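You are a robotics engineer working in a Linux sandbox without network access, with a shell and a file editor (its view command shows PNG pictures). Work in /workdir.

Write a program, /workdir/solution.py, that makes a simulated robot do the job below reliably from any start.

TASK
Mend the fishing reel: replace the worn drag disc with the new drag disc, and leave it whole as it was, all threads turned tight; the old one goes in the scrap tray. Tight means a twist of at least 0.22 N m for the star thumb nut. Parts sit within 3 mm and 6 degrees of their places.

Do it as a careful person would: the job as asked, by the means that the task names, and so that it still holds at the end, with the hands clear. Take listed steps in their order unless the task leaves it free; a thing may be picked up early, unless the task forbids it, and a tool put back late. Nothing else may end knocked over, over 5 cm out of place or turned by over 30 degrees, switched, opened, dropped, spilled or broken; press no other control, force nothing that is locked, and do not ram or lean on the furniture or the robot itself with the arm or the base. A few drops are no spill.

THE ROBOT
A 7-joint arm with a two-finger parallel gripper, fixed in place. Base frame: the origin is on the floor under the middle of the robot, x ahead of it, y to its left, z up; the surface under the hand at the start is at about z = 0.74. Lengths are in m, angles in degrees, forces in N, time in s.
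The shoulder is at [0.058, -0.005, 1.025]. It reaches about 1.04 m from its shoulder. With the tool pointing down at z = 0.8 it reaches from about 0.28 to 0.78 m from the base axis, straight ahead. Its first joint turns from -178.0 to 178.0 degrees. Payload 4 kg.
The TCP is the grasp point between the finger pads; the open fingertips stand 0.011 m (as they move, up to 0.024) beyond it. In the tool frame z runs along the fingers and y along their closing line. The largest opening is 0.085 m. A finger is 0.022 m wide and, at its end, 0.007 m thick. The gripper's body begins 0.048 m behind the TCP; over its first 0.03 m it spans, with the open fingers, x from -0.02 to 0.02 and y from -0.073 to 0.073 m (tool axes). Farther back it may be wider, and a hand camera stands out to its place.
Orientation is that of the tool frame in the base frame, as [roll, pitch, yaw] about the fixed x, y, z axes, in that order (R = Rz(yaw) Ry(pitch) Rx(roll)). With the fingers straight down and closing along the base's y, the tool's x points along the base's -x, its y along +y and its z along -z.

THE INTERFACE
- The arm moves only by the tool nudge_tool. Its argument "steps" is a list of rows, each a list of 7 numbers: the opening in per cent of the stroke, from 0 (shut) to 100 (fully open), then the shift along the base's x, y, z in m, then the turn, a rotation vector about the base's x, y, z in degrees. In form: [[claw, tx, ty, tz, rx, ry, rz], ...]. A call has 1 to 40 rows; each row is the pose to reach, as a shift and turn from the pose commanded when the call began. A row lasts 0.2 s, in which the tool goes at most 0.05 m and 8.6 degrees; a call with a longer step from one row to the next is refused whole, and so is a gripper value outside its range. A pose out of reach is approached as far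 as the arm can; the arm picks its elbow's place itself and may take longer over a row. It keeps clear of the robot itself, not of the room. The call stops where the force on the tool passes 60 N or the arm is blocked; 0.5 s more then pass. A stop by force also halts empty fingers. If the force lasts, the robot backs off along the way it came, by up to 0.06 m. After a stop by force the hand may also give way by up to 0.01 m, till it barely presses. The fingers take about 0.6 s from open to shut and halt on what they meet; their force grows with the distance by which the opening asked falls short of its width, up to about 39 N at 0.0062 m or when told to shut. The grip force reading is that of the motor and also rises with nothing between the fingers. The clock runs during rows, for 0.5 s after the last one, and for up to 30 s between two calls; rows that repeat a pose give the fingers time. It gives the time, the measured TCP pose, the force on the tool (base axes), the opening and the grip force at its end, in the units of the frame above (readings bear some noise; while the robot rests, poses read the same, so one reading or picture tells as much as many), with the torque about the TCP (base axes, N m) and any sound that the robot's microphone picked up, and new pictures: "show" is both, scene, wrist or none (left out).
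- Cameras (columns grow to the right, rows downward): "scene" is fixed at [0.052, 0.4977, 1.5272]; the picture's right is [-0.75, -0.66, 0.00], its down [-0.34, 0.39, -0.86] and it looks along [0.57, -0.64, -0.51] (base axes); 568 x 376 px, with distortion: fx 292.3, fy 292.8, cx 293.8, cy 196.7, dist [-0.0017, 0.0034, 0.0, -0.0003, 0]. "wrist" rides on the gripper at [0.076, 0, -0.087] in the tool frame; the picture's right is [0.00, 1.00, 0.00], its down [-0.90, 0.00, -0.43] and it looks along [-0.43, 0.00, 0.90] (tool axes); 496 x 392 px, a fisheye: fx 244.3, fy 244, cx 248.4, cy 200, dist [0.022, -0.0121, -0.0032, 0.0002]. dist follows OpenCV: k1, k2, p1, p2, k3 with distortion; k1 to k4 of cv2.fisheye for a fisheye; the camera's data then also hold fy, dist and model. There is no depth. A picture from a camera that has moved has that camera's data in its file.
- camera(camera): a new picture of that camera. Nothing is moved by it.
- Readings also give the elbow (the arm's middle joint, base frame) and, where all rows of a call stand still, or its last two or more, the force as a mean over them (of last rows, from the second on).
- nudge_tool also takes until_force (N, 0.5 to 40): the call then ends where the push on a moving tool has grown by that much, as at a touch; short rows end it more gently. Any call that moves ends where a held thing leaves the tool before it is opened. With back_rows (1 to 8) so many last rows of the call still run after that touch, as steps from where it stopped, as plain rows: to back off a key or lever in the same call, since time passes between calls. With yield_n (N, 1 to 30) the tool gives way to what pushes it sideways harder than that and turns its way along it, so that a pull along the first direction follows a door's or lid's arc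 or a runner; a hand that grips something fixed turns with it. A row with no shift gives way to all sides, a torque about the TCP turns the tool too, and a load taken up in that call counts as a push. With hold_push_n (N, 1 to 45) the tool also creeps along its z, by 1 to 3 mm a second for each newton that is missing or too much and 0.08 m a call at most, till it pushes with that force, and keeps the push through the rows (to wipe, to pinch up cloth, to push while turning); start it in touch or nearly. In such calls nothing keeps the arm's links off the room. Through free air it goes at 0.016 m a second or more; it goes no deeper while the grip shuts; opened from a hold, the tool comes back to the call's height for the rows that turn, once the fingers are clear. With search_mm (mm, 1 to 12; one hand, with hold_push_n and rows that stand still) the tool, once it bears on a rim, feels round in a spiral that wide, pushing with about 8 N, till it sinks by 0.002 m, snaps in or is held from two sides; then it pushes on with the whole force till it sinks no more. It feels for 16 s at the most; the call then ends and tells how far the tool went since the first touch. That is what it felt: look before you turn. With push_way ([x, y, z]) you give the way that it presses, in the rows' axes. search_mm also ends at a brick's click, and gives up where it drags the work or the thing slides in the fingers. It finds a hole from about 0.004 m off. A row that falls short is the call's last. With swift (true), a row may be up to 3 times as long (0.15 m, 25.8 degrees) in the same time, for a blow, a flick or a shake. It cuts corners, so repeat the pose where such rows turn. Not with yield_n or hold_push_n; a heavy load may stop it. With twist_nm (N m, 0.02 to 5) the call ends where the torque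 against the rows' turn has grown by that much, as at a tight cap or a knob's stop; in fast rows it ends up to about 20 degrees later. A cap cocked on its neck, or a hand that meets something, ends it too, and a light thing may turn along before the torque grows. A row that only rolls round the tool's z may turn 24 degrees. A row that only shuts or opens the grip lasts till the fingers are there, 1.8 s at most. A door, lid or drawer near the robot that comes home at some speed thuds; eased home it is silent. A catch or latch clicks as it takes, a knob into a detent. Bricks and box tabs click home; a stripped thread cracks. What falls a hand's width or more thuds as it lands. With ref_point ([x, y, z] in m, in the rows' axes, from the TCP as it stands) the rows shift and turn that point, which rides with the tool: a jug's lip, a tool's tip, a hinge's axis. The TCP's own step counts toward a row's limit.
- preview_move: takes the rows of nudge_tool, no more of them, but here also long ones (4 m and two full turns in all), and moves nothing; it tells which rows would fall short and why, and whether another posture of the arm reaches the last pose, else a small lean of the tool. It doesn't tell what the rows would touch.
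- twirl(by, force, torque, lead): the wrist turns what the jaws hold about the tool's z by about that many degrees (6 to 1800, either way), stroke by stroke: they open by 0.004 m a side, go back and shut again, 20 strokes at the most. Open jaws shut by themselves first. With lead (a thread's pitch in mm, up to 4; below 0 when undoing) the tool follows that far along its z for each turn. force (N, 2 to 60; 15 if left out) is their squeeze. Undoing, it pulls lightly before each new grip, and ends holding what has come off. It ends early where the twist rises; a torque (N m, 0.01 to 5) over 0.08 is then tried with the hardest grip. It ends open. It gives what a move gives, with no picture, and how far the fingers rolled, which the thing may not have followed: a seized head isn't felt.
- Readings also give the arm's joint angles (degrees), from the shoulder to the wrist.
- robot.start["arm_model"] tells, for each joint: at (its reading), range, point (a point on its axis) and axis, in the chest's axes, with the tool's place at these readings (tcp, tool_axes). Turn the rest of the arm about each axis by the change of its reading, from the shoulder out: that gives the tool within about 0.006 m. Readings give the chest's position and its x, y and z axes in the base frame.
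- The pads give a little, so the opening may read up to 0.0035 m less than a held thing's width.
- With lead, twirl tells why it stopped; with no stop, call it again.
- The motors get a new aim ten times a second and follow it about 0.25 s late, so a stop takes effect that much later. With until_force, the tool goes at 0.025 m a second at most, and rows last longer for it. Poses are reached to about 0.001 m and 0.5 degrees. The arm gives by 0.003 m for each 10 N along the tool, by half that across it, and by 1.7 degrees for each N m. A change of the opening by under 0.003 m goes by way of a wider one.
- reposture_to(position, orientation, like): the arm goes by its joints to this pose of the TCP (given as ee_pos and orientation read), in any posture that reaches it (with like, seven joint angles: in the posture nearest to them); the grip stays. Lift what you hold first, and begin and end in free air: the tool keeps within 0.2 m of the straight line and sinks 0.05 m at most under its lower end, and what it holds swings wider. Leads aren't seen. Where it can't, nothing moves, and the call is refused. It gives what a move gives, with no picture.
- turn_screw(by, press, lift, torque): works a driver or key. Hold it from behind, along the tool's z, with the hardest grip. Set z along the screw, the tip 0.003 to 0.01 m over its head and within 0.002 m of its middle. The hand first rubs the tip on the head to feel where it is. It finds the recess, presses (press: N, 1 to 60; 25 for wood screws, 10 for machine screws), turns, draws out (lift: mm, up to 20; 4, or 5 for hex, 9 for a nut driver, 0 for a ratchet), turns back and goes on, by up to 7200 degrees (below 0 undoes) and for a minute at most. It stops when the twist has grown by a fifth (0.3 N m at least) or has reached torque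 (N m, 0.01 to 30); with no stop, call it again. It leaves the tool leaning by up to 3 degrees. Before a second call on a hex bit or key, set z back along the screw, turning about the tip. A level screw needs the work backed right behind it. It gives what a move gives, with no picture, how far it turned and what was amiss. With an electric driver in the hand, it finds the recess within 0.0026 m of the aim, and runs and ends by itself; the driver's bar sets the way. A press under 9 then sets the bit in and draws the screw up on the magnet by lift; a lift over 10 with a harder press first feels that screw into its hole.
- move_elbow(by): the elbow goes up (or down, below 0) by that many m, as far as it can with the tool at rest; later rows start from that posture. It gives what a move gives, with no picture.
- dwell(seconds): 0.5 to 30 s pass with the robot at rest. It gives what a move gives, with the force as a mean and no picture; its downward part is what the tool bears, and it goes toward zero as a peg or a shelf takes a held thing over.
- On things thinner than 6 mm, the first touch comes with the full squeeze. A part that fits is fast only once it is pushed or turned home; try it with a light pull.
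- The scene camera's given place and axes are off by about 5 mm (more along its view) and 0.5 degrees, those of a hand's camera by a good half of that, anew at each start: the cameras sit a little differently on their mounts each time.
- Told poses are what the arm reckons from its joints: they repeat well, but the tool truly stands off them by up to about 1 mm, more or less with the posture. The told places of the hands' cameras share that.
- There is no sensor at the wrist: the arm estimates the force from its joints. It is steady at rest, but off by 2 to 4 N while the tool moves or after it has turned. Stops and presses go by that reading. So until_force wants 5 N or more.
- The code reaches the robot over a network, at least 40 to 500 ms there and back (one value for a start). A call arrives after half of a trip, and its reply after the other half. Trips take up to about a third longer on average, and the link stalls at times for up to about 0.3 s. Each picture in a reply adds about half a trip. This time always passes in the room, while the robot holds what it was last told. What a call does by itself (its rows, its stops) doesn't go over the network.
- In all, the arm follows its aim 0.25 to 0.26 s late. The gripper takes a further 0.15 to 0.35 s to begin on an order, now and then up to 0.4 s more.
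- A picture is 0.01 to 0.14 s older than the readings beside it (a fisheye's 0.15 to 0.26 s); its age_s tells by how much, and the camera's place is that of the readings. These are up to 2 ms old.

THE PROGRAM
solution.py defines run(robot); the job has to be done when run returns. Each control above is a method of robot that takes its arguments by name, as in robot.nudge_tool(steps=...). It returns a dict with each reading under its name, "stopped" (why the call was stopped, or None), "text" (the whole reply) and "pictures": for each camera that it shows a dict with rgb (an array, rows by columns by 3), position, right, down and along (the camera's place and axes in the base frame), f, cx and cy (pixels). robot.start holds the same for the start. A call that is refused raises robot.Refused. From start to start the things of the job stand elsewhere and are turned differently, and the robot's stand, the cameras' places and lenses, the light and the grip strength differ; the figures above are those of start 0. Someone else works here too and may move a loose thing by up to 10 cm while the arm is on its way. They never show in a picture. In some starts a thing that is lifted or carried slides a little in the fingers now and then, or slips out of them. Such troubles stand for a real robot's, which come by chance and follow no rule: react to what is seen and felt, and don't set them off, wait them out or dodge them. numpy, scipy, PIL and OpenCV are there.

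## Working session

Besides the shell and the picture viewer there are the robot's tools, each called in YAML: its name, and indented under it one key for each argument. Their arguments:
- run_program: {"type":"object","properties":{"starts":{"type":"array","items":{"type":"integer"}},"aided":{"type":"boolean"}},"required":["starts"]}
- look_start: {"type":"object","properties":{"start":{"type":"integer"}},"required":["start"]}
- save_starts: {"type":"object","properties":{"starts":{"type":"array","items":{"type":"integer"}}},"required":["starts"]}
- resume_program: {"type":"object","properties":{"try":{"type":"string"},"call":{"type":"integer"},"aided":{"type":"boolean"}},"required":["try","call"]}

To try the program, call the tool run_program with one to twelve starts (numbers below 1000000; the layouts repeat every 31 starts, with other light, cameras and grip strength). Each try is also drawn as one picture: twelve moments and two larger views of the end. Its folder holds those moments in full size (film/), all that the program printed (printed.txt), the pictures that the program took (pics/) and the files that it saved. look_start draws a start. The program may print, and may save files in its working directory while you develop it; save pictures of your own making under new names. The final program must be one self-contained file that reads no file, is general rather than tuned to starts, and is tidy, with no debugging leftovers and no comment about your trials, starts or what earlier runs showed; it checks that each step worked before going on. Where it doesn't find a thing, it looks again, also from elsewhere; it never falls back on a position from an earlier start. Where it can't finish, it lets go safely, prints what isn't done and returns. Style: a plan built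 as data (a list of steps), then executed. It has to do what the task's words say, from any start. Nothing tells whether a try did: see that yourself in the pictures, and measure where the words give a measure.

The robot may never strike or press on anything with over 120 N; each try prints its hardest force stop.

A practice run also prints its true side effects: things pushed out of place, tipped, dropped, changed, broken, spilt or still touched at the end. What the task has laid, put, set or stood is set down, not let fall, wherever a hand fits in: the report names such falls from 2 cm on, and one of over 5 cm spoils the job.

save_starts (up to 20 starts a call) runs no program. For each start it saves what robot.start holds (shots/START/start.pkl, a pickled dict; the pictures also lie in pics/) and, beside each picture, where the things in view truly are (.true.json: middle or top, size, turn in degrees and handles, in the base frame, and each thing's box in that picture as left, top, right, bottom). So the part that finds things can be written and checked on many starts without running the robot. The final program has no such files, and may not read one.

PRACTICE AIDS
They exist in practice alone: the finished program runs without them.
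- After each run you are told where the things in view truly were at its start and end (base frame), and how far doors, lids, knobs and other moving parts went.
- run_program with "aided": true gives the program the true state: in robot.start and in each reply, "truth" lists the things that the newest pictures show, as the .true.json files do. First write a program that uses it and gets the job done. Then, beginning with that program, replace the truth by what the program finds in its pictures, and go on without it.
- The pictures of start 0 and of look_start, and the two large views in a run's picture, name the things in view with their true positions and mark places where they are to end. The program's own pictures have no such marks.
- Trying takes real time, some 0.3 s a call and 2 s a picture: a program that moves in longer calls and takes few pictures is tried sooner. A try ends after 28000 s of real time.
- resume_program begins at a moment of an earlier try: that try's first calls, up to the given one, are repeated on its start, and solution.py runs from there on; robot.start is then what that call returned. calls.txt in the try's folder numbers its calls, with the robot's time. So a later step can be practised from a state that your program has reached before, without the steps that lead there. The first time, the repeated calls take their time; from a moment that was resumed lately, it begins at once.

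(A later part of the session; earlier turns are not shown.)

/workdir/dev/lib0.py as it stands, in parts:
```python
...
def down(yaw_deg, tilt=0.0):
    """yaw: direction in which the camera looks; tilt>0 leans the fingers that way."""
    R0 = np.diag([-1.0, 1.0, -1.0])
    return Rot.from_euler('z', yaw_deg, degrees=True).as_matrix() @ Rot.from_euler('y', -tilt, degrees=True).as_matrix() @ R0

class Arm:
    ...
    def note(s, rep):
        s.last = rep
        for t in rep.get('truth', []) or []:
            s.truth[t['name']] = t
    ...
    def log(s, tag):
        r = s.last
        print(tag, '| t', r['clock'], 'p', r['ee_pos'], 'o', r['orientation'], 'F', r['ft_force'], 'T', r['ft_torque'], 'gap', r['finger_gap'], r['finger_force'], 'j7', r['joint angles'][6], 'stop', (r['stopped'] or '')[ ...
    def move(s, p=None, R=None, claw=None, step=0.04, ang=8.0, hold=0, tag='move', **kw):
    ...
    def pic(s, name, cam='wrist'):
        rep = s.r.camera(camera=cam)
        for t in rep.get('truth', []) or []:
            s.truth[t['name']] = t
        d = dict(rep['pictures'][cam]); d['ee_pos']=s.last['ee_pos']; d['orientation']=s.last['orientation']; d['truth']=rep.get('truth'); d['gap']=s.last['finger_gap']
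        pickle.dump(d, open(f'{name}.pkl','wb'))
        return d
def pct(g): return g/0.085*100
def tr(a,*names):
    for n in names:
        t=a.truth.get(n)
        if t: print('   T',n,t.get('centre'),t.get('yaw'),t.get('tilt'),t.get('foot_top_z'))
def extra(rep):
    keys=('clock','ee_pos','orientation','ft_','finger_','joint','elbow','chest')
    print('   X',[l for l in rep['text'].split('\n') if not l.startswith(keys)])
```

resume_program:
  try: "007_start0"
  call: 140
  aided: true

```text
start 0: the program ran to its end; ended at 512 s after 62 calls; force stops 0; side effects: none; picture: runs/008_start0/film.png
truly, at the start (base frame, m): reel spool middle [0.61, -0.08, 0.799], turned -90.0 degrees; new drag disc middle [0.483, 0.136, 0.744], turned -70.0 degrees; pressure plate middle [0.61, -0.08, 0.826], turned -90.0 degrees; star thumb nut middle [0.61, -0.08, 0.839], turned -90.0 degrees; spindle cap middle [0.61, -0.08, 0.856], turned -90.0 degrees; reel scrap top [0.624, -0.277, 0.744], turned -81.0 degrees
truly, at the end (base frame, m): reel spool middle [0.61, -0.08, 0.799], turned -89.0 degrees; new drag disc middle [0.517, 0.08, 0.744], turned -72.0 degrees; pressure plate middle [0.45, -0.04, 0.746], turned -96.0 degrees; star thumb nut middle [0.456, -0.096, 0.746], turned 129.0 degrees; spindle cap middle [0.45, -0.199, 0.747], turned -91.0 degrees; worn drag disc middle [0.624, -0.277, 0.748], turned -90.0 degrees; reel scrap top [0.624, -0.277, 0.744], turned -81.0 degrees; scrap tray middle [0.624, -0.277, 0.751], turned -81.0 degrees; reel leaflet middle [0.912, -0.214, 0.873], turned -89.0 degrees; coil pin middle [0.565, 0.355, 0.768], turned -90.0 degrees; mosquito coil middle [0.645, 0.355, 0.778], turned -90.0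 degrees; coil rest middle [0.61, 0.355, 0.761], turned -90.0 degrees
-0.4] T [0.07, -0.12, 0.32] gap 0.0 31.2 j7 -147.4 stop 
   T pressure plate [0.45, -0.04, 0.746] -96.0 0 [0.74, 0.753]
move | t 474.8 p [0.5859, -0.0437, 0.8941] o [179.9, -0.1, 179.8] F [-1.3, -0.6, -0.1] T [0.25, -0.23, 0.07] gap 0.0 30.3 j7 -148.1 stop 
move | t 475.7 p [0.585, -0.0426, 0.8938] o [179.9, -0.1, 179.8] F [-1.8, -1.0, 0.3] T [0.41, -0.18, 0.08] gap 0.0 30.4 j7 -148.1 stop 
ins-0.003 | t 480.0 p [0.585, -0.0431, 0.8769] o [179.9, -0.1, 179.8] F [0.0, 1.5, 0.1] T [-0.29, 0.08, 0.19] gap 0.0 31.0 j7 -147.3 stop 
   T pressure plate [0.45, -0.04, 0.746] -96.0 0 [0.74, 0.753]
move | t 481.8 p [0.5852, -0.0431, 0.8945] o [179.9, -0.1, 179.8] F [1.0, 2.3, -2.0] T [-0.57, 0.23, -0.24] gap 0.0 30.9 j7 -148.1 stop 
move | t 482.7 p [0.5882, -0.0433, 0.8889] o [179.9, -0.2, 179.8] F [2.0, 1.8, 0.4] T [-0.49, 0.27, -0.12] gap 0.0 30.4 j7 -148.1 stop 
ins | t 491.4 p [0.588, -0.0429, 0.8441] o [179.9, -0.1, 179.8] F [-0.2, 0.4, 1.2] T [-0.01, 0.0, 0.23] gap 0.0 31.1 j7 -146.0 stop 
   X []
   T pressure plate [0.45, -0.04, 0.746] -96.0 0 [0.74, 0.753]
move | t 493.3 p [0.588, -0.0428, 0.8443] o [179.9, -0.1, 179.8] F [-0.7, 0.0, 1.1] T [0.03, -0.04, 0.19] gap 0.0505 0.0 j7 -146.0 stop 
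move | t 494.5 p [0.5875, -0.0431, 0.8993] o [179.9, -0.1, 179.8] F [-1.3, 0.2, 1.1] T [0.15, -0.33, 0.17] gap 0.0505 0.1 j7 -148.6 stop 
   T pressure plate [0.45, -0.04, 0.746] -96.0 0 [0.74, 0.753]
move | t 496.6 p [0.4275, -0.0822, 0.8991] o [179.8, 0.1, 179.9] F [1.5, 0.3, 1.2] T [0.16, 0.33, 0.15] gap 0.0605 0.0 j7 -136.9 stop 
move | t 498.1 p [0.4278, -0.0846, 0.7675] o [-179.5, 0.2, 179.6] F [-0.6, 0.2, 10.2] T [-0.23, -0.23, 0.31] gap 0.062 2.9 j7 -120.8 stop 
grip | t 499.8 p [0.4278, -0.0824, 0.764] o [-180.0, 0.0, 179.6] F [0.4, 2.8, 4.3] T [0.06, 0.08, 0.39] gap 0.0 23.3 j7 -120.3 stop 
move | t 501.3 p [0.4272, -0.0832, 0.8987] o [-179.9, 0.1, 179.5] F [-0.7, -0.3, 0.0] T [0.32, -0.18, 0.13] gap 0.0 24.2 j7 -137.0 stop 
move | t 503.7 p [0.5875, -0.0439, 0.8992] o [-179.9, 0.0, 179.5] F [-1.7, -2.0, 1.1] T [0.33, -0.05, 0.16] gap 0.0 23.5 j7 -148.2 stop 
   T star thumb nut [0.456, -0.096, 0.746] 129.0 0 [0.74, 0.752]
move | t 505.1 p [0.5874, -0.0438, 0.8841] o [-179.9, -0.1, 179.5] F [0.9, 1.0, 2.4] T [-0.04, 0.1, 0.27] gap 0.0 23.9 j7 -147.5 stop 
ins | t 512.0 p [0.5872, -0.0433, 0.855] o [-179.9, 0.0, 179.5] F [-1.2, -0.6, -0.9] T [0.27, 0.03, 0.08] gap 0.0 23.8 j7 -146.1 stop 
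   X []
   T star thumb nut [0.456, -0.096, 0.746] 129.0 0 [0.74, 0.752]
```

```bash
cd /workdir; R=$(ls -d runs/* | tail -1); grep -v "^move" $R/printed.txt | cut -c1-160; tail -6 $R/calls.txt
```

```text
ins | t 405.6 p [0.5881, -0.0436, 0.8291] o [-180.0, -0.1, 179.8] F [1.2, -2.8, -1.8] T [0.27, 0.27, -0.19] gap 0.0 32.0 j7 -144.9 stop 
   X []
   T new drag disc [0.517, 0.08, 0.744] -72.0 0 [0.74, 0.749]
   T new drag disc [0.517, 0.08, 0.744] -72.0 0 [0.74, 0.749]
grip | t 414.9 p [0.4282, -0.002, 0.7686] o [179.9, -0.1, 179.8] F [0.3, -1.9, -0.8] T [0.16, 0.15, -0.26] gap 0.0 31.7 j7 -132.4 stop 
   T pressure plate [0.45, -0.04, 0.746] -96.0 0 [0.74, 0.753]
ins0.004 | t 423.6 p [0.5919, -0.0425, 0.8768] o [179.9, -0.1, 179.8] F [-0.2, 0.0, 0.0] T [0.17, -0.09, -0.01] gap 0.0 31.2 j7 -147.5 stop 
   T pressure plate [0.45, -0.04, 0.746] -96.0 0 [0.74, 0.753]
ins0.003 | t 430.6 p [0.591, -0.0431, 0.8771] o [179.9, -0.1, 179.8] F [-1.2, 0.4, 0.4] T [-0.24, -0.18, 0.29] gap 0.0 31.1 j7 -147.4 stop 
   T pressure plate [0.45, -0.04, 0.746] -96.0 0 [0.74, 0.753]
ins0.002 | t 437.7 p [0.5896, -0.0429, 0.8774] o [179.9, -0.1, 179.8] F [0.2, 0.1, 3.9] T [-0.21, 0.34, 0.29] gap 0.0 30.6 j7 -147.4 stop 
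   T pressure plate [0.45, -0.04, 0.746] -96.0 0 [0.74, 0.753]
ins0.0015 | t 444.7 p [0.5896, -0.0435, 0.8768] o [179.9, -0.1, 179.8] F [0.1, -1.3, 1.8] T [0.17, 0.16, 0.27] gap 0.0 31.2 j7 -147.4 stop 
   T pressure plate [0.45, -0.04, 0.746] -96.0 0 [0.74, 0.753]
ins0.001 | t 451.8 p [0.5891, -0.0426, 0.8772] o [179.9, -0.1, 179.8] F [0.5, -0.3, 0.1] T [0.11, 0.12, 0.01] gap 0.0 30.8 j7 -147.5 stop 
   T pressure plate [0.45, -0.04, 0.746] -96.0 0 [0.74, 0.753]
ins-0.001 | t 458.8 p [0.5873, -0.043, 0.8768] o [179.9, -0.1, 179.8] F [-0.4, 1.4, 0.4] T [-0.35, -0.19, 0.18] gap 0.0 30.9 j7 -147.4 stop 
   T pressure plate [0.45, -0.04, 0.746] -96.0 0 [0.74, 0.753]
ins-0.0015 | t 465.8 p [0.5862, -0.0434, 0.8771] o [179.9, -0.1, 179.8] F [2.2, -0.7, 1.0] T [-0.09, 0.27, 0.43] gap 0.0 31.3 j7 -147.3 stop 
   T pressure plate [0.45, -0.04, 0.746] -96.0 0 [0.74, 0.753]
ins-0.002 | t 472.8 p [0.5866, -0.043, 0.877] o [179.9, -0.1, 179.8] F [-1.2, 0.7, -0.4] T [0.07, -0.12, 0.32] gap 0.0 31.2 j7 -147.4 stop 
   T pressure plate [0.45, -0.04, 0.746] -96.0 0 [0.74, 0.753]
ins-0.003 | t 480.0 p [0.585, -0.0431, 0.8769] o [179.9, -0.1, 179.8] F [0.0, 1.5, 0.1] T [-0.29, 0.08, 0.19] gap 0.0 31.0 j7 -147.3 stop 
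   T pressure plate [0.45, -0.04, 0.746] -96.0 0 [0.74, 0.753]
ins | t 491.4 p [0.588, -0.0429, 0.8441] o [179.9, -0.1, 179.8] F [-0.2, 0.4, 1.2] T [-0.01, 0.0, 0.23] gap 0.0 31.1 j7 -146.0 stop 
   X []
   T pressure plate [0.45, -0.04, 0.746] -96.0 0 [0.74, 0.753]
   T pressure plate [0.45, -0.04, 0.746] -96.0 0 [0.74, 0.753]
grip | t 499.8 p [0.4278, -0.0824, 0.764] o [-180.0, 0.0, 179.6] F [0.4, 2.8, 4.3] T [0.06, 0.08, 0.39] gap 0.0 23.3 j7 -120.3 stop 
   T star thumb nut [0.456, -0.096, 0.746] 129.0 0 [0.74, 0.752]
ins | t 512.0 p [0.5872, -0.0433, 0.855] o [-179.9, 0.0, 179.5] F [-1.2, -0.6, -0.9] T [0.27, 0.03, 0.08] gap 0.0 23.8 j7 -146.1 stop 
   X []
   T star thumb nut [0.456, -0.096, 0.746] 129.0 0 [0.74, 0.752]
197 501.3 s nudge_tool
198 503.7 s nudge_tool
199 503.9 s camera
200 505.1 s nudge_tool
201 512.0 s nudge_tool
202 512.2 s camera
```

View /workdir/pics/a.png

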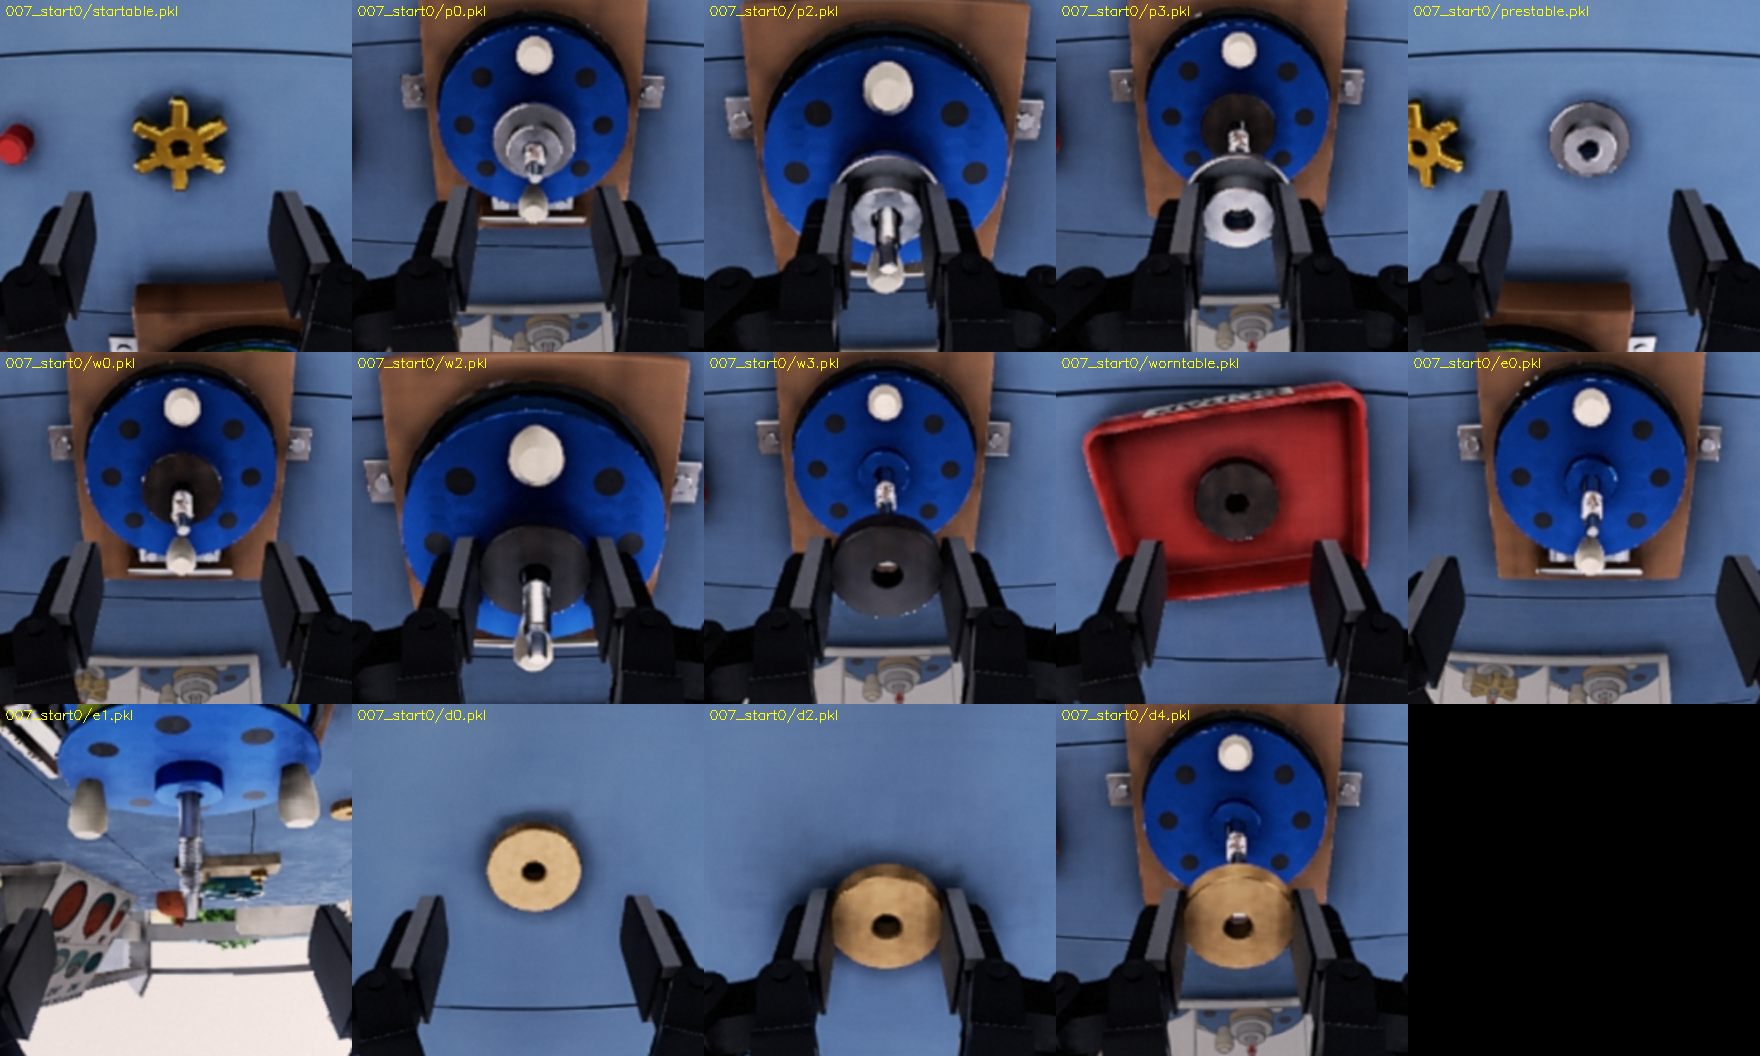

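```bash
cd /workdir; cat >> dev/lib0.py <<'EOF'
def fetch(a,name,dz,op,x,y,sym=None):
    for k in range(3):
        a.move([a.p[0],a.p[1],0.91],down(0)); a.move([0.47,-0.05,0.95],claw=pct(op)); a.pic('tmp')
        t=a.truth[name]; px,py=t['centre'][:2]; py-=0.0005; px-=0.0002
        yaw=0 if not sym else (t['yaw']+30)%60-30
        a.move([px,py,0.90],down(yaw)); a.move([px,py,t['foot_top_z'][0]+dz]); a.move(claw=0,tag='grip')
        a.move([px,py,0.90]); a.move([x,y,0.90],down(0)); extra(a.last); a.pic(name[:4]+'held'); tr(a,name)
        if a.last['finger_gap']>0.005: return
EOF
cat dev/lib0.py > solution.py; cat >> solution.py <<'EOF'

def run(robot):
    a = Arm(robot); print(robot.start['text'])
    x,y=0.6098,-0.0807
    a.R=down(0); a.claw=0
    if a.last['finger_gap']<0.005: fetch(a,'new drag disc',0.025,0.06,x,y)
    a.move([x,y,0.89])
    a.move([x,y,0.83],step=0.001,until_force=5,tag='ins'); extra(a.last); a.pic('d5'); tr(a,'new drag disc')
    a.move(claw=pct(0.05)); a.move([x,y,0.90]); a.pic('d6'); tr(a,'new drag disc')
    fetch(a,'pressure plate',0.0296,0.045,x,y)
    for dx in (0.004,0.003,0.002,0.001,-0.001,-0.002,-0.003):
        a.move([x+dx,y,0.895])
        a.move([x+dx,y,0.865],step=0.001,until_force=5,tag=f'ins{dx}'); a.pic('tmp'); tr(a,'pressure plate')
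        a.move([x+dx,y,0.895],step=0.005)
    a.move([x,y,0.895])
    a.move([x,y,0.845],step=0.001,until_force=5,tag='ins'); extra(a.last); a.pic('p5'); tr(a,'pressure plate')
    a.move(claw=pct(0.05)); a.move([x,y,0.90]); a.pic('p6'); tr(a,'pressure plate')
    fetch(a,'star thumb nut',0.024,0.06,x,y,True)
    a.move([x,y,0.89])
    a.move([x,y,0.855],step=0.001,until_force=5,tag='ins'); extra(a.last); a.pic('n5'); tr(a,'star thumb nut')
    a.move(a.p+[0,0,0.001])
    a.move(R=down(179.9),tag='back'); extra(a.last)
    z=a.p[2]-0.002
    for k in range(16):
        a.move([x,y,z],claw=0,tag='grip')
        z-=0.00125/2
        rep=a.move([x,y,z],down(0),tag='turn',ang=4.5 if k>9 else 8,twist_nm=0.3); extra(a.last); a.pic('tmp'); tr(a,'star thumb nut')
        if rep['stopped']: break
        a.move(claw=pct(0.058))
        a.move(R=down(179.9))
    for k in range(3):
        a.note(robot.dwell(seconds=1)); a.log('dwell')
EOF
```

```text
(no output)
```

resume_program:
  try: "007_start0"
  call: 140
  aided: true

```text
start 0: the program ran to its end; ended at 536 s after 78 calls; force stops 0; side effects: reel star is still touched; picture: runs/009_start0/film.png
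truly, at the start (base frame, m): reel spool middle [0.61, -0.08, 0.799], turned -90.0 degrees; new drag disc middle [0.483, 0.136, 0.744], turned -70.0 degrees; pressure plate middle [0.61, -0.08, 0.826], turned -90.0 degrees; star thumb nut middle [0.61, -0.08, 0.839], turned -90.0 degrees; spindle cap middle [0.61, -0.08, 0.856], turned -90.0 degrees; reel scrap top [0.624, -0.277, 0.744], turned -81.0 degrees
truly, at the end (base frame, m): reel spool middle [0.61, -0.08, 0.799], turned -90.0 degrees; new drag disc middle [0.61, -0.08, 0.815], turned -72.0 degrees; pressure plate middle [0.61, -0.08, 0.826], turned -97.0 degrees; star thumb nut middle [0.61, -0.08, 0.846], turned -143.0 degrees; spindle cap middle [0.45, -0.199, 0.747], turned -91.0 degrees; worn drag disc middle [0.624, -0.277, 0.748], turned -90.0 degrees; reel scrap top [0.624, -0.277, 0.744], turned -81.0 degrees; scrap tray middle [0.624, -0.277, 0.751], turned -81.0 degrees; reel leaflet middle [0.912, -0.214, 0.873], turned -89.0 degrees; mosquito coil middle [0.645, 0.355, 0.778], turned -90.0 degrees; coil pin middle [0.565, 0.355, 0.768], turned -90.0 degrees; coil rest middle [0.61, 0.355, 0.761], turned -90.0 degrees
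0.1207, 0.8992] o [179.8, -0.2, -179.0] F [0.7, -0.6, 2.7] T [0.02, -0.02, 0.04] gap 0.0595 0.0 j7 -133.3 stop 
move | t 506.6 p [0.4494, -0.121, 0.7632] o [180.0, -0.2, -179.1] F [0.1, -0.7, 1.5] T [0.24, 0.05, 0.19] gap 0.0595 0.0 j7 -119.9 stop 
grip | t 508.4 p [0.4495, -0.1203, 0.7636] o [179.9, -0.2, -179.1] F [0.8, -1.4, 2.0] T [0.14, 0.01, -0.05] gap 0.0432 38.2 j7 -120.0 stop 
move | t 509.9 p [0.4492, -0.1201, 0.9] o [179.9, -0.1, -179.1] F [0.3, 0.7, 0.5] T [-0.05, 0.03, -0.25] gap 0.0435 38.4 j7 -133.3 stop 
move | t 511.6 p [0.6104, -0.0807, 0.8996] o [179.8, -0.2, 179.8] F [-0.2, -1.5, -0.2] T [0.28, -0.01, 0.0] gap 0.0435 39.0 j7 -147.1 stop 
   X []
   T star thumb nut [0.61, -0.08, 0.882] 120.0 2 [0.875, 0.889]
move | t 512.8 p [0.61, -0.0804, 0.8897] o [179.8, -0.1, 179.8] F [0.2, 0.4, 1.7] T [0.11, -0.17, 0.17] gap 0.0435 38.7 j7 -146.6 stop 
ins | t 519.2 p [0.61, -0.0807, 0.8631] o [180.0, -0.1, 179.8] F [-1.4, -1.9, 0.5] T [0.15, -0.18, -0.05] gap 0.0432 39.0 j7 -145.6 stop stopped in row 29: the force on the tool changed by as much 
   X ["stopped in row 29: the force on the tool changed by as much as was asked; the commanded pose now lies on the row's line, as far along as the tool got"]
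   T star thumb nut [0.61, -0.08, 0.846] 120.0 0 [0.84, 0.852]
move | t 520.4 p [0.61, -0.0807, 0.8631] o [179.9, -0.1, 179.8] F [-0.5, -2.2, -2.1] T [0.17, -0.16, 0.04] gap 0.0432 38.3 j7 -145.6 stop 
back | t 525.7 p [0.6101, -0.0804, 0.8641] o [-179.9, -0.3, -0.6] F [-3.7, -2.9, -0.4] T [0.35, -0.56, -0.13] gap 0.046 37.0 j7 8.5 stop 
   X []
grip | t 526.6 p [0.6102, -0.0805, 0.8624] o [-179.9, -0.2, -0.1] F [-4.0, -1.8, -1.6] T [0.07, -0.37, -0.26] gap 0.046 37.1 j7 9.0 stop 
turn | t 530.6 p [0.61, -0.0809, 0.8615] o [-179.9, -0.1, -70.7] F [0.2, -1.5, -0.6] T [0.12, -0.26, 0.22] gap 0.046 37.6 j7 -51.1 stop stopped in row 10: the torque grew by the amount asked; the 
   X ['stopped in row 10: the torque grew by the amount asked; the commanded pose is now the measured one']
   T star thumb nut [0.61, -0.08, 0.846] -143.0 0 [0.84, 0.852]
dwell | t 532.7 p [0.61, -0.0809, 0.8615] o [-179.8, -0.1, -70.7] F [0.1, -1.5, 0.3] T [0.17, -0.25, 0.22] gap 0.046 36.7 j7 -51.1 stop 
dwell | t 534.4 p [0.61, -0.0809, 0.8615] o [-179.8, -0.1, -70.7] F [-0.2, -1.6, 0.1] T [0.19, -0.23, 0.15] gap 0.046 36.3 j7 -51.1 stop 
dwell | t 536.1 p [0.61, -0.0809, 0.8615] o [-179.8, -0.1, -70.7] F [-0.5, -1.2, 0.2] T [0.13, -0.31, 0.13] gap 0.0455 37.4 j7 -51.1 stop
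```

```bash
cd /workdir; R=$(ls -d runs/* | tail -1); grep -v "^move\|X \[\]\|^grip" $R/printed.txt | cut -c1-160 | head -60; tail -8 $R/calls.txt
```

```text
clock: 396.9
ee_pos: [0.5877, -0.0435, 0.889]
orientation: [-180.0, -0.1, 179.8]
ft_force: [-0.8, 2.2, 0.2]
ft_torque: [-0.35, -0.37, 0.12]
finger_gap: 0.0
finger_force: 30.5
joint angles: [22.4, 44.8, 49.7, 83.7, -35.4, 68.0, -147.7]
elbow: [0.34, 0.107, 1.32]
joints allow a turn about the tool's z of: [40.0, -360.0]
chest position: [-0.0, -0.0, 1.0247]
chest axes: [[1.0, 0.0, 0.0], [0.0, 1.0, 0.0], [0.0, 0.0, 1.0]]
   T new drag disc [0.61, -0.08, 0.879] -72.0 0 [0.874, 0.883]
ins | t 417.6 p [0.61, -0.0804, 0.8363] o [-180.0, 0.0, 179.8] F [0.8, -0.1, 0.3] T [0.1, 0.2, -0.04] gap 0.036 38.5 j7 -143.9 stop stopped in row 39: the force
   X ["stopped in row 39: the force on the tool changed by as much as was asked; the commanded pose now lies on the row's line, as far along as the tool got"]
   T new drag disc [0.61, -0.08, 0.816] -72.0 0 [0.811, 0.82]
   T new drag disc [0.61, -0.08, 0.815] -72.0 0 [0.811, 0.82]
   T pressure plate [0.61, -0.08, 0.877] -97.0 0 [0.87, 0.883]
ins0.004 | t 435.9 p [0.6133, -0.0806, 0.886] o [179.9, -0.1, 179.8] F [-0.9, 0.3, 1.0] T [0.08, 0.03, -0.01] gap 0.0235 38.4 j7 -146.5 stop stopped in row 14: 
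   T pressure plate [0.614, -0.08, 0.863] -97.0 0 [0.856, 0.87]
ins0.003 | t 442.0 p [0.6119, -0.0803, 0.8814] o [-180.0, -0.1, 179.8] F [-1.1, -2.1, 0.4] T [0.16, 0.21, 0.39] gap 0.0235 38.5 j7 -146.2 stop stopped in row 15
   T pressure plate [0.612, -0.08, 0.858] -97.0 0 [0.852, 0.865]
ins0.002 | t 449.6 p [0.6113, -0.0804, 0.8772] o [-180.0, -0.1, 179.8] F [-1.5, 0.6, 0.7] T [-0.05, -0.28, 0.26] gap 0.0235 38.4 j7 -146.1 stop stopped in row 2
   T pressure plate [0.612, -0.08, 0.854] -97.0 0 [0.848, 0.861]
ins0.001 | t 459.2 p [0.6104, -0.0807, 0.8654] o [179.9, 0.0, 179.8] F [0.2, 1.0, 1.6] T [-0.31, -0.04, 0.44] gap 0.0235 38.5 j7 -145.5 stop 
   T pressure plate [0.611, -0.08, 0.842] -97.0 0 [0.836, 0.849]
ins-0.001 | t 469.4 p [0.6091, -0.0804, 0.8649] o [179.9, 0.0, 179.8] F [-0.5, -1.3, 1.2] T [0.33, -0.12, 0.21] gap 0.0235 38.8 j7 -145.5 stop 
   T pressure plate [0.61, -0.08, 0.842] -97.0 0 [0.835, 0.848]
ins-0.002 | t 477.9 p [0.6087, -0.0806, 0.8757] o [179.9, 0.0, 179.8] F [1.7, 0.3, -1.0] T [-0.08, 0.04, 0.14] gap 0.0235 38.8 j7 -145.9 stop stopped in row 23:
   T pressure plate [0.609, -0.08, 0.853] -97.0 0 [0.846, 0.859]
ins-0.003 | t 486.1 p [0.608, -0.0809, 0.8768] o [-180.0, 0.3, 179.8] F [0.7, 0.5, 0.5] T [-0.32, 0.11, 0.17] gap 0.0235 39.2 j7 -145.8 stop stopped in row 24: 
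   T pressure plate [0.609, -0.08, 0.854] -97.0 0 [0.847, 0.86]
ins | t 497.5 p [0.6098, -0.0805, 0.8496] o [179.9, 0.2, 179.8] F [1.0, -1.2, 1.5] T [0.33, 0.07, 0.13] gap 0.0235 39.4 j7 -144.9 stop stopped in row 40: the fo
   X ["stopped in row 40: the force on the tool changed by as much as was asked; the commanded pose now lies on the row's line, as far along as the tool got"]
   T pressure plate [0.61, -0.08, 0.827] -97.0 0 [0.82, 0.833]
   T pressure plate [0.61, -0.08, 0.826] -97.0 0 [0.82, 0.833]
   T star thumb nut [0.61, -0.08, 0.882] 120.0 2 [0.875, 0.889]
ins | t 519.2 p [0.61, -0.0807, 0.8631] o [180.0, -0.1, 179.8] F [-1.4, -1.9, 0.5] T [0.15, -0.18, -0.05] gap 0.0432 39.0 j7 -145.6 stop stopped in row 29: the 
   X ["stopped in row 29: the force on the tool changed by as much as was asked; the commanded pose now lies on the row's line, as far along as the tool got"]
   T star thumb nut [0.61, -0.08, 0.846] 120.0 0 [0.84, 0.852]
back | t 525.7 p [0.6101, -0.0804, 0.8641] o [-179.9, -0.3, -0.6] F [-3.7, -2.9, -0.4] T [0.35, -0.56, -0.13] gap 0.046 37.0 j7 8.5 stop 
turn | t 530.6 p [0.61, -0.0809, 0.8615] o [-179.9, -0.1, -70.7] F [0.2, -1.5, -0.6] T [0.12, -0.26, 0.22] gap 0.046 37.6 j7 -51.1 stop stopped in row 10: the t
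   X ['stopped in row 10: the torque grew by the amount asked; the commanded pose is now the measured one']
   T star thumb nut [0.61, -0.08, 0.846] -143.0 0 [0.84, 0.852]
dwell | t 532.7 p [0.61, -0.0809, 0.8615] o [-179.8, -0.1, -70.7] F [0.1, -1.5, 0.3] T [0.17, -0.25, 0.22] gap 0.046 36.7 j7 -51.1 stop 
dwell | t 534.4 p [0.61, -0.0809, 0.8615] o [-179.8, -0.1, -70.7] F [-0.2, -1.6, 0.1] T [0.19, -0.23, 0.15] gap 0.046 36.3 j7 -51.1 stop 
dwell | t 536.1 p [0.61, -0.0809, 0.8615] o [-179.8, -0.1, -70.7] F [-0.5, -1.2, 0.2] T [0.13, -0.31, 0.13] gap 0.0455 37.4 j7 -51.1 stop 
211 520.4 s nudge_tool
212 525.7 s nudge_tool
213 526.6 s nudge_tool
214 530.6 s nudge_tool
215 530.8 s camera
216 532.7 s dwell
217 534.4 s dwell
218 536.1 s dwell
```

```bash
cd /workdir; cat dev/lib0.py > solution.py; cat >> solution.py <<'EOF'

def run(robot):
    a = Arm(robot); a.log('start'); a.pic('tmp'); tr(a,'star thumb nut')
    x,y=0.6099,-0.0807
    a.claw=0
    z=a.p[2]
    for k in range(1,8):
        a.move([x,y,z],down(109-k*15),hold=2,tag='turn'); extra(a.last); a.pic('tmp'); tr(a,'star thumb nut')
    a.move(claw=pct(0.058))
    y0=a.truth['star thumb nut']['yaw']%60
    a.move(R=down(y0))
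    for k in range(14):
        a.move(claw=pct(0.058))
        a.move(R=down(y0+179.9),tag='back')
        a.move([x,y,z],claw=0,tag='grip')
        z-=0.00125/2
        if a.truth['star thumb nut']['foot_top_z'][0]>0.8345:
            rep=a.move([x,y,z],down(y0),tag='turn'); extra(a.last); a.pic('tmp'); tr(a,'star thumb nut')
        else:
            for j in range(1,19):
                rep=a.move([x,y,z+0.000625*(1-j/18)],down(y0+180-10*j),tag=f'fine{y0+180-10*j}'); extra(a.last)
                if abs(rep['ft_torque'][2])>0.9 or rep['finger_gap']>0.045:
                    a.pic('tmp'); tr(a,'star thumb nut'); return
            a.pic('tmp'); tr(a,'star thumb nut')
EOF
```

```text
(no output)
```

resume_program:
  try: "009_start0"
  call: 218
  aided: true

```text
start 0: the program ran to its end; ended at 758 s after 118 calls; force stops 0; side effects: reel star is still touched; picture: runs/010_start0/film.png
truly, at the start (base frame, m): reel spool middle [0.61, -0.08, 0.799], turned -90.0 degrees; new drag disc middle [0.483, 0.136, 0.744], turned -70.0 degrees; pressure plate middle [0.61, -0.08, 0.826], turned -90.0 degrees; star thumb nut middle [0.61, -0.08, 0.839], turned -90.0 degrees; spindle cap middle [0.61, -0.08, 0.856], turned -90.0 degrees; reel scrap top [0.624, -0.277, 0.744], turned -81.0 degrees
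truly, at the end (base frame, m): reel spool middle [0.61, -0.08, 0.799], turned -90.0 degrees; new drag disc middle [0.61, -0.08, 0.815], turned -73.0 degrees; pressure plate middle [0.61, -0.08, 0.826], turned -97.0 degrees; star thumb nut middle [0.61, -0.08, 0.839], turned -144.0 degrees; spindle cap middle [0.45, -0.199, 0.747], turned -91.0 degrees; worn drag disc middle [0.624, -0.277, 0.748], turned -90.0 degrees; reel scrap top [0.624, -0.277, 0.744], turned -81.0 degrees; scrap tray middle [0.624, -0.277, 0.751], turned -81.0 degrees; reel leaflet middle [0.912, -0.214, 0.873], turned -89.0 degrees; mosquito coil middle [0.645, 0.355, 0.778], turned -90.0 degrees; coil pin middle [0.565, 0.355, 0.768], turned -90.0 degrees; coil rest middle [0.61, 0.355, 0.761], turned -90.0 degrees
gap 0.0432 38.7 j7 -56.2 stop 
   X []
fine93.0 | t 734.5 p [0.6098, -0.0803, 0.8552] o [-179.8, 0.0, -86.7] F [0.0, -1.1, -4.1] T [0.31, -0.61, 0.13] gap 0.0432 38.9 j7 -64.9 stop 
   X []
fine83.0 | t 735.5 p [0.6098, -0.0803, 0.8552] o [-179.8, 0.0, -96.7] F [3.2, 2.2, -3.6] T [0.13, -0.1, 0.15] gap 0.0432 38.1 j7 -73.4 stop 
   X []
fine73.0 | t 736.7 p [0.6099, -0.0803, 0.8552] o [-179.7, 0.1, -106.7] F [2.4, 0.0, -3.5] T [0.33, -0.07, 0.07] gap 0.0432 38.4 j7 -81.9 stop 
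   X []
fine63.0 | t 737.8 p [0.61, -0.0803, 0.8551] o [-179.8, 0.1, -116.7] F [2.5, 1.3, -3.9] T [0.38, -0.18, 0.16] gap 0.0432 37.8 j7 -90.6 stop 
   X []
fine53.0 | t 738.9 p [0.61, -0.0804, 0.8551] o [-179.7, 0.1, -126.8] F [2.8, 1.9, -5.0] T [0.06, -0.34, 0.23] gap 0.0432 38.5 j7 -99.2 stop 
   X []
   T star thumb nut [0.61, -0.08, 0.839] -66.0 0 [0.833, 0.845]
move | t 741.7 p [0.6102, -0.0804, 0.854] o [-179.7, 0.1, -126.9] F [3.3, 0.1, 0.5] T [0.22, 0.18, 0.18] gap 0.058 0.1 j7 -99.3 stop 
back | t 747.0 p [0.6096, -0.0805, 0.8559] o [179.8, 0.1, 53.4] F [-0.9, -2.7, -1.2] T [0.4, -0.41, 0.1] gap 0.058 0.1 j7 53.4 stop 
grip | t 748.8 p [0.6101, -0.0807, 0.8565] o [179.7, 0.1, 53.3] F [-0.9, -2.0, 1.0] T [0.3, -0.24, 0.16] gap 0.0432 39.5 j7 53.4 stop 
fine223.0 | t 749.9 p [0.61, -0.0807, 0.8564] o [179.7, 0.1, 43.5] F [-1.0, -2.3, 1.8] T [0.35, -0.43, 0.07] gap 0.0432 38.6 j7 45.1 stop 
   X []
fine213.0 | t 751.0 p [0.61, -0.0807, 0.8564] o [179.7, 0.1, 33.6] F [-0.6, -0.5, 3.8] T [-0.17, -0.28, 0.07] gap 0.0432 38.9 j7 36.7 stop 
   X []
fine203.0 | t 752.1 p [0.61, -0.0807, 0.8563] o [179.7, 0.1, 23.5] F [-0.1, -0.7, 1.3] T [0.11, -0.34, 0.1] gap 0.0432 39.1 j7 28.1 stop 
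   X []
fine193.0 | t 753.2 p [0.61, -0.0806, 0.8563] o [179.7, 0.0, 13.7] F [-0.6, -1.2, 3.5] T [0.11, -0.3, 0.24] gap 0.0432 39.1 j7 19.8 stop 
   X []
fine183.0 | t 754.3 p [0.61, -0.0806, 0.8563] o [179.7, 0.0, 3.7] F [-1.8, -2.3, -0.4] T [0.59, -0.47, 0.11] gap 0.0432 38.8 j7 11.4 stop 
   X []
fine173.0 | t 755.4 p [0.6099, -0.0805, 0.8562] o [179.7, 0.0, -5.9] F [-0.6, 0.5, 2.2] T [-0.5, -0.2, 0.56] gap 0.0432 38.7 j7 3.3 stop 
   X []
fine163.0 | t 756.5 p [0.6099, -0.0805, 0.8561] o [179.7, 0.0, -15.5] F [1.0, -2.4, -1.8] T [0.47, -0.25, 0.65] gap 0.0435 38.4 j7 -4.8 stop 
   X []
fine153.0 | t 757.6 p [0.6097, -0.0806, 0.856] o [179.8, 0.1, -24.8] F [-1.6, -1.3, -0.4] T [0.09, -0.61, 1.22] gap 0.0435 39.2 j7 -12.7 stop 
   X []
   T star thumb nut [0.61, -0.08, 0.839] -144.0 0 [0.833, 0.845]
```

```bash
cd /workdir; R=$(ls -d runs/* | tail -1); grep -v "^move\|X \[\]\|X \['mean force[^']*'\]" $R/printed.txt | sed 's/| t [0-9.]* p \[[^]]*, /z /; s/F \[[^]]*, /F /; s/T \[[^]]*, /T /; s/o \[[^]]*, /o /; s/j7.*//' | cut -c1-130 | head -120
```

```text
start z 0.8615] o -70.7] F 0.2] T 0.13] gap 0.0455 37.1 
   T star thumb nut [0.61, -0.08, 0.846] -143.0 0 [0.84, 0.852]
turn z 0.8615] o -85.7] F -0.9] T 0.26] gap 0.0455 37.4 
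   T star thumb nut [0.61, -0.08, 0.846] -158.0 0 [0.84, 0.852]
turn z 0.8614] o -100.7] F 0.7] T 0.17] gap 0.0455 36.7 
   T star thumb nut [0.61, -0.08, 0.846] -173.0 0 [0.84, 0.852]
turn z 0.8613] o -115.5] F 1.9] T 0.09] gap 0.0455 37.2 
   T star thumb nut [0.61, -0.08, 0.846] 173.0 0 [0.84, 0.852]
turn z 0.8613] o -130.4] F -1.3] T 0.29] gap 0.0455 36.5 
   T star thumb nut [0.61, -0.08, 0.846] 158.0 0 [0.84, 0.852]
turn z 0.8612] o -145.6] F 0.1] T 0.08] gap 0.0455 36.6 
   T star thumb nut [0.61, -0.08, 0.846] 143.0 0 [0.84, 0.852]
turn z 0.8611] o -160.8] F -1.2] T 0.33] gap 0.0455 36.9 
   T star thumb nut [0.61, -0.08, 0.846] 128.0 0 [0.84, 0.852]
turn z 0.861] o -175.7] F -2.2] T 0.3] gap 0.0455 36.8 
   T star thumb nut [0.61, -0.08, 0.846] 113.0 0 [0.84, 0.852]
back z 0.8617] o 53.3] F 1.2] T 0.16] gap 0.058 0.1 
grip z 0.8617] o 53.2] F 1.9] T 0.28] gap 0.0432 38.6 
turn z 0.8607] o -126.6] F 0.2] T 0.11] gap 0.0432 38.3 
   T star thumb nut [0.61, -0.08, 0.845] -67.0 0 [0.839, 0.851]
back z 0.8605] o 53.2] F 1.6] T 0.13] gap 0.058 0.1 
grip z 0.8616] o 53.2] F 0.0] T 0.09] gap 0.0432 38.6 
turn z 0.8608] o -126.6] F 0.1] T 0.12] gap 0.0432 38.3 
   T star thumb nut [0.61, -0.08, 0.845] 113.0 0 [0.839, 0.851]
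back z 0.8601] o 53.3] F 0.5] T 0.03] gap 0.058 0.0 
grip z 0.8603] o 53.2] F 0.3] T 0.31] gap 0.0432 39.0 
turn z 0.8594] o -126.8] F -0.2] T 0.13] gap 0.0432 38.5 
   T star thumb nut [0.61, -0.08, 0.844] -67.0 0 [0.838, 0.85]
back z 0.8596] o 53.5] F -0.2] T 0.08] gap 0.058 0.0 
grip z 0.8601] o 53.0] F 0.2] T 0.15] gap 0.0432 39.5 
turn z 0.8595] o -126.8] F -0.2] T 0.03] gap 0.0432 38.1 
   T star thumb nut [0.61, -0.08, 0.843] 114.0 0 [0.837, 0.849]
back z 0.8597] o 53.3] F -0.3] T 0.12] gap 0.058 0.1 
grip z 0.8595] o 53.2] F -0.3] T 0.07] gap 0.0432 38.7 
turn z 0.8589] o -126.7] F 0.3] T 0.11] gap 0.0432 38.6 
   T star thumb nut [0.61, -0.08, 0.843] -66.0 0 [0.837, 0.849]
back z 0.8581] o 53.2] F -0.9] T 0.23] gap 0.058 0.0 
grip z 0.8585] o 53.2] F -1.5] T 0.08] gap 0.0432 38.7 
turn z 0.8577] o -126.5] F 1.6] T 0.1] gap 0.0432 38.3 
   T star thumb nut [0.61, -0.08, 0.842] 114.0 0 [0.836, 0.848]
back z 0.8578] o 53.3] F -0.9] T 0.13] gap 0.058 0.1 
grip z 0.8585] o 53.2] F -0.7] T 0.09] gap 0.0432 38.3 
turn z 0.8575] o -126.6] F 0.0] T 0.0] gap 0.0432 38.6 
   T star thumb nut [0.61, -0.08, 0.842] -66.0 0 [0.836, 0.848]
back z 0.8574] o 53.3] F -0.4] T 0.02] gap 0.058 0.0 
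grip z 0.8576] o 53.2] F 0.9] T 0.02] gap 0.0435 38.6 
turn z 0.8568] o -126.6] F -0.2] T 0.18] gap 0.0432 38.5 
   T star thumb nut [0.61, -0.08, 0.841] 114.0 0 [0.835, 0.847]
back z 0.8565] o 53.2] F -0.4] T -0.03] gap 0.058 0.2 
grip z 0.8567] o 53.0] F 0.2] T 0.0] gap 0.0435 38.5 
turn z 0.856] o -126.7] F 0.6] T 0.37] gap 0.0435 38.3 
   T star thumb nut [0.61, -0.08, 0.84] -66.0 0 [0.834, 0.846]
back z 0.8562] o 53.0] F -0.3] T 0.22] gap 0.058 0.0 
grip z 0.8564] o 53.2] F -0.9] T 0.11] gap 0.0435 38.4 
fine223.0 z 0.8564] o 43.4] F -1.3] T 0.15] gap 0.0435 38.5 
fine213.0 z 0.8563] o 33.2] F -1.0] T 0.04] gap 0.0435 38.7 
fine203.0 z 0.8563] o 23.3] F 2.2] T 0.18] gap 0.0435 38.5 
fine193.0 z 0.8562] o 13.6] F 0.4] T 0.06] gap 0.0435 38.1 
fine183.0 z 0.8562] o 3.1] F 0.1] T 0.08] gap 0.0435 38.9 
fine173.0 z 0.8561] o -6.8] F 2.0] T 0.07] gap 0.0435 38.2 
fine163.0 z 0.856] o -16.7] F -0.7] T 0.12] gap 0.0435 38.7 
fine153.0 z 0.856] o -26.5] F 1.0] T 0.22] gap 0.0435 38.9 
fine143.0 z 0.8559] o -36.7] F 0.6] T 0.27] gap 0.0435 38.8 
fine133.0 z 0.8559] o -46.5] F 0.5] T 0.14] gap 0.0432 38.5 
fine123.0 z 0.8558] o -56.6] F -0.1] T 0.1] gap 0.0432 39.0 
fine113.0 z 0.8558] o -66.7] F -0.6] T 0.19] gap 0.0432 38.4 
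fine103.0 z 0.8557] o -76.9] F 1.2] T 0.09] gap 0.0432 38.3 
fine93.0 z 0.8557] o -86.6] F 2.5] T 0.19] gap 0.0432 38.6 
fine83.0 z 0.8557] o -96.6] F 0.0] T 0.03] gap 0.0432 38.9 
fine73.0 z 0.8556] o -106.9] F 0.1] T 0.16] gap 0.0432 39.2 
fine63.0 z 0.8556] o -116.8] F -0.7] T 0.19] gap 0.0432 38.9 
fine53.0 z 0.8557] o -126.7] F 0.9] T 0.19] gap 0.0432 38.7 
   T star thumb nut [0.61, -0.08, 0.84] 114.0 0 [0.834, 0.846]
back z 0.8556] o 53.6] F -1.2] T 0.29] gap 0.058 0.1 
grip z 0.8557] o 53.4] F -1.3] T 0.16] gap 0.0435 38.4 
fine223.0 z 0.8557] o 43.1] F 0.4] T 0.11] gap 0.0435 38.4 
fine213.0 z 0.8557] o 33.3] F 1.0] T 0.1] gap 0.0435 39.0 
fine203.0 z 0.8556] o 23.4] F 0.0] T 0.13] gap 0.0435 39.1 
fine193.0 z 0.8556] o 13.3] F -0.9] T 0.08] gap 0.0435 38.9 
fine183.0 z 0.8555] o 3.3] F 0.0] T 0.02] gap 0.0435 38.4 
fine173.0 z 0.8555] o -6.6] F 0.1] T 0.04] gap 0.0435 38.2 
fine163.0 z 0.8554] o -16.9] F 0.1] T 0.13] gap 0.0435 38.5 
fine153.0 z 0.8554] o -26.5] F -2.1] T 0.14] gap 0.0432 38.8 
fine143.0 z 0.8555] o -36.5] F -3.1] T 0.07] gap 0.0432 38.5 
fine133.0 z 0.8554] o -46.4] F -1.9] T 0.1] gap 0.0432 38.6 
fine123.0 z 0.8554] o -56.4] F -3.7] T -0.04] gap 0.0432 38.5 
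fine113.0 z 0.8553] o -66.7] F -3.2] T 0.32] gap 0.0432 38.1 
fine103.0 z 0.8553] o -76.6] F -2.3] T 0.23] gap 0.0432 38.7 
fine93.0 z 0.8552] o -86.7] F -4.1] T 0.13] gap 0.0432 38.9 
fine83.0 z 0.8552] o -96.7] F -3.6] T 0.15] gap 0.0432 38.1 
fine73.0 z 0.8552] o -106.7] F -3.5] T 0.07] gap 0.0432 38.4 
fine63.0 z 0.8551] o -116.7] F -3.9] T 0.16] gap 0.0432 37.8 
fine53.0 z 0.8551] o -126.8] F -5.0] T 0.23] gap 0.0432 38.5 
   T star thumb nut [0.61, -0.08, 0.839] -66.0 0 [0.833, 0.845]
back z 0.8559] o 53.4] F -1.2] T 0.1] gap 0.058 0.1 
grip z 0.8565] o 53.3] F 1.0] T 0.16] gap 0.0432 39.5 
fine223.0 z 0.8564] o 43.5] F 1.8] T 0.07] gap 0.0432 38.6 
fine213.0 z 0.8564] o 33.6] F 3.8] T 0.07] gap 0.0432 38.9 
fine203.0 z 0.8563] o 23.5] F 1.3] T 0.1] gap 0.0432 39.1 
fine193.0 z 0.8563] o 13.7] F 3.5] T 0.24] gap 0.0432 39.1 
fine183.0 z 0.8563] o 3.7] F -0.4] T 0.11] gap 0.0432 38.8 
fine173.0 z 0.8562] o -5.9] F 2.2] T 0.56] gap 0.0432 38.7 
fine163.0 z 0.8561] o -15.5] F -1.8] T 0.65] gap 0.0435 38.4 
fine153.0 z 0.856] o -24.8] F -0.4] T 1.22] gap 0.0435 39.2 
   T star thumb nut [0.61, -0.08, 0.839] -144.0 0 [0.833, 0.845]
```

```bash
cd /workdir; tail -1 runs/010_start0/calls.txt; cat > dev/short.sh <<'EOF'
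R=${1:-$(ls -d runs/* | tail -1)}; grep -v "^move\|X \[\]\|X \['mean force[^']*'\]" $R/printed.txt | sed 's/| t [0-9.]* p / /; s/T \[[^]]*, /T /; s/o \[[^]]*, /o /; s/j7.*//' | cut -c1-150 | head -120
EOF
cat dev/lib0.py > solution.py; cat >> solution.py <<'EOF'

def run(robot):
    a = Arm(robot); a.log('start')
    x,y=0.6099,-0.0807
    a.claw=0
    a.move(claw=pct(0.06)); a.move([x,y,0.91]); a.move(R=down(0))
    fetch(a,'spindle cap',0.027,0.035,x,y)
    for dx in (0.003,0.002,0.001,0):
        a.move([x+dx,y,0.895])
        a.move([x+dx,y,0.870],step=0.001,until_force=5,tag=f'ins{dx}'); extra(a.last); a.pic('tmp'); tr(a,'spindle cap')
        if dx: a.move([x+dx,y,0.895],step=0.005); extra(a.last)
    for k in range(8):
        a.move(a.p-[0,0,0.001],hold=2,tag='press'); extra(a.last); a.pic('tmp'); tr(a,'spindle cap')
    a.move(claw=pct(0.035)); a.move([x,y,0.91]); a.pic('tmp'); tr(a,'spindle cap')
    a.move(R=down(156),claw=pct(0.06)); a.move([x,y,0.8565]); a.move(claw=0)
    for k in range(1,14):
        a.move(R=down(156-4*k),hold=2,tag=f'turn{156-4*k}'); extra(a.last)
    a.pic('tmp'); tr(a,'star thumb nut')
EOF
```

```text
336 757.8 s camera
```

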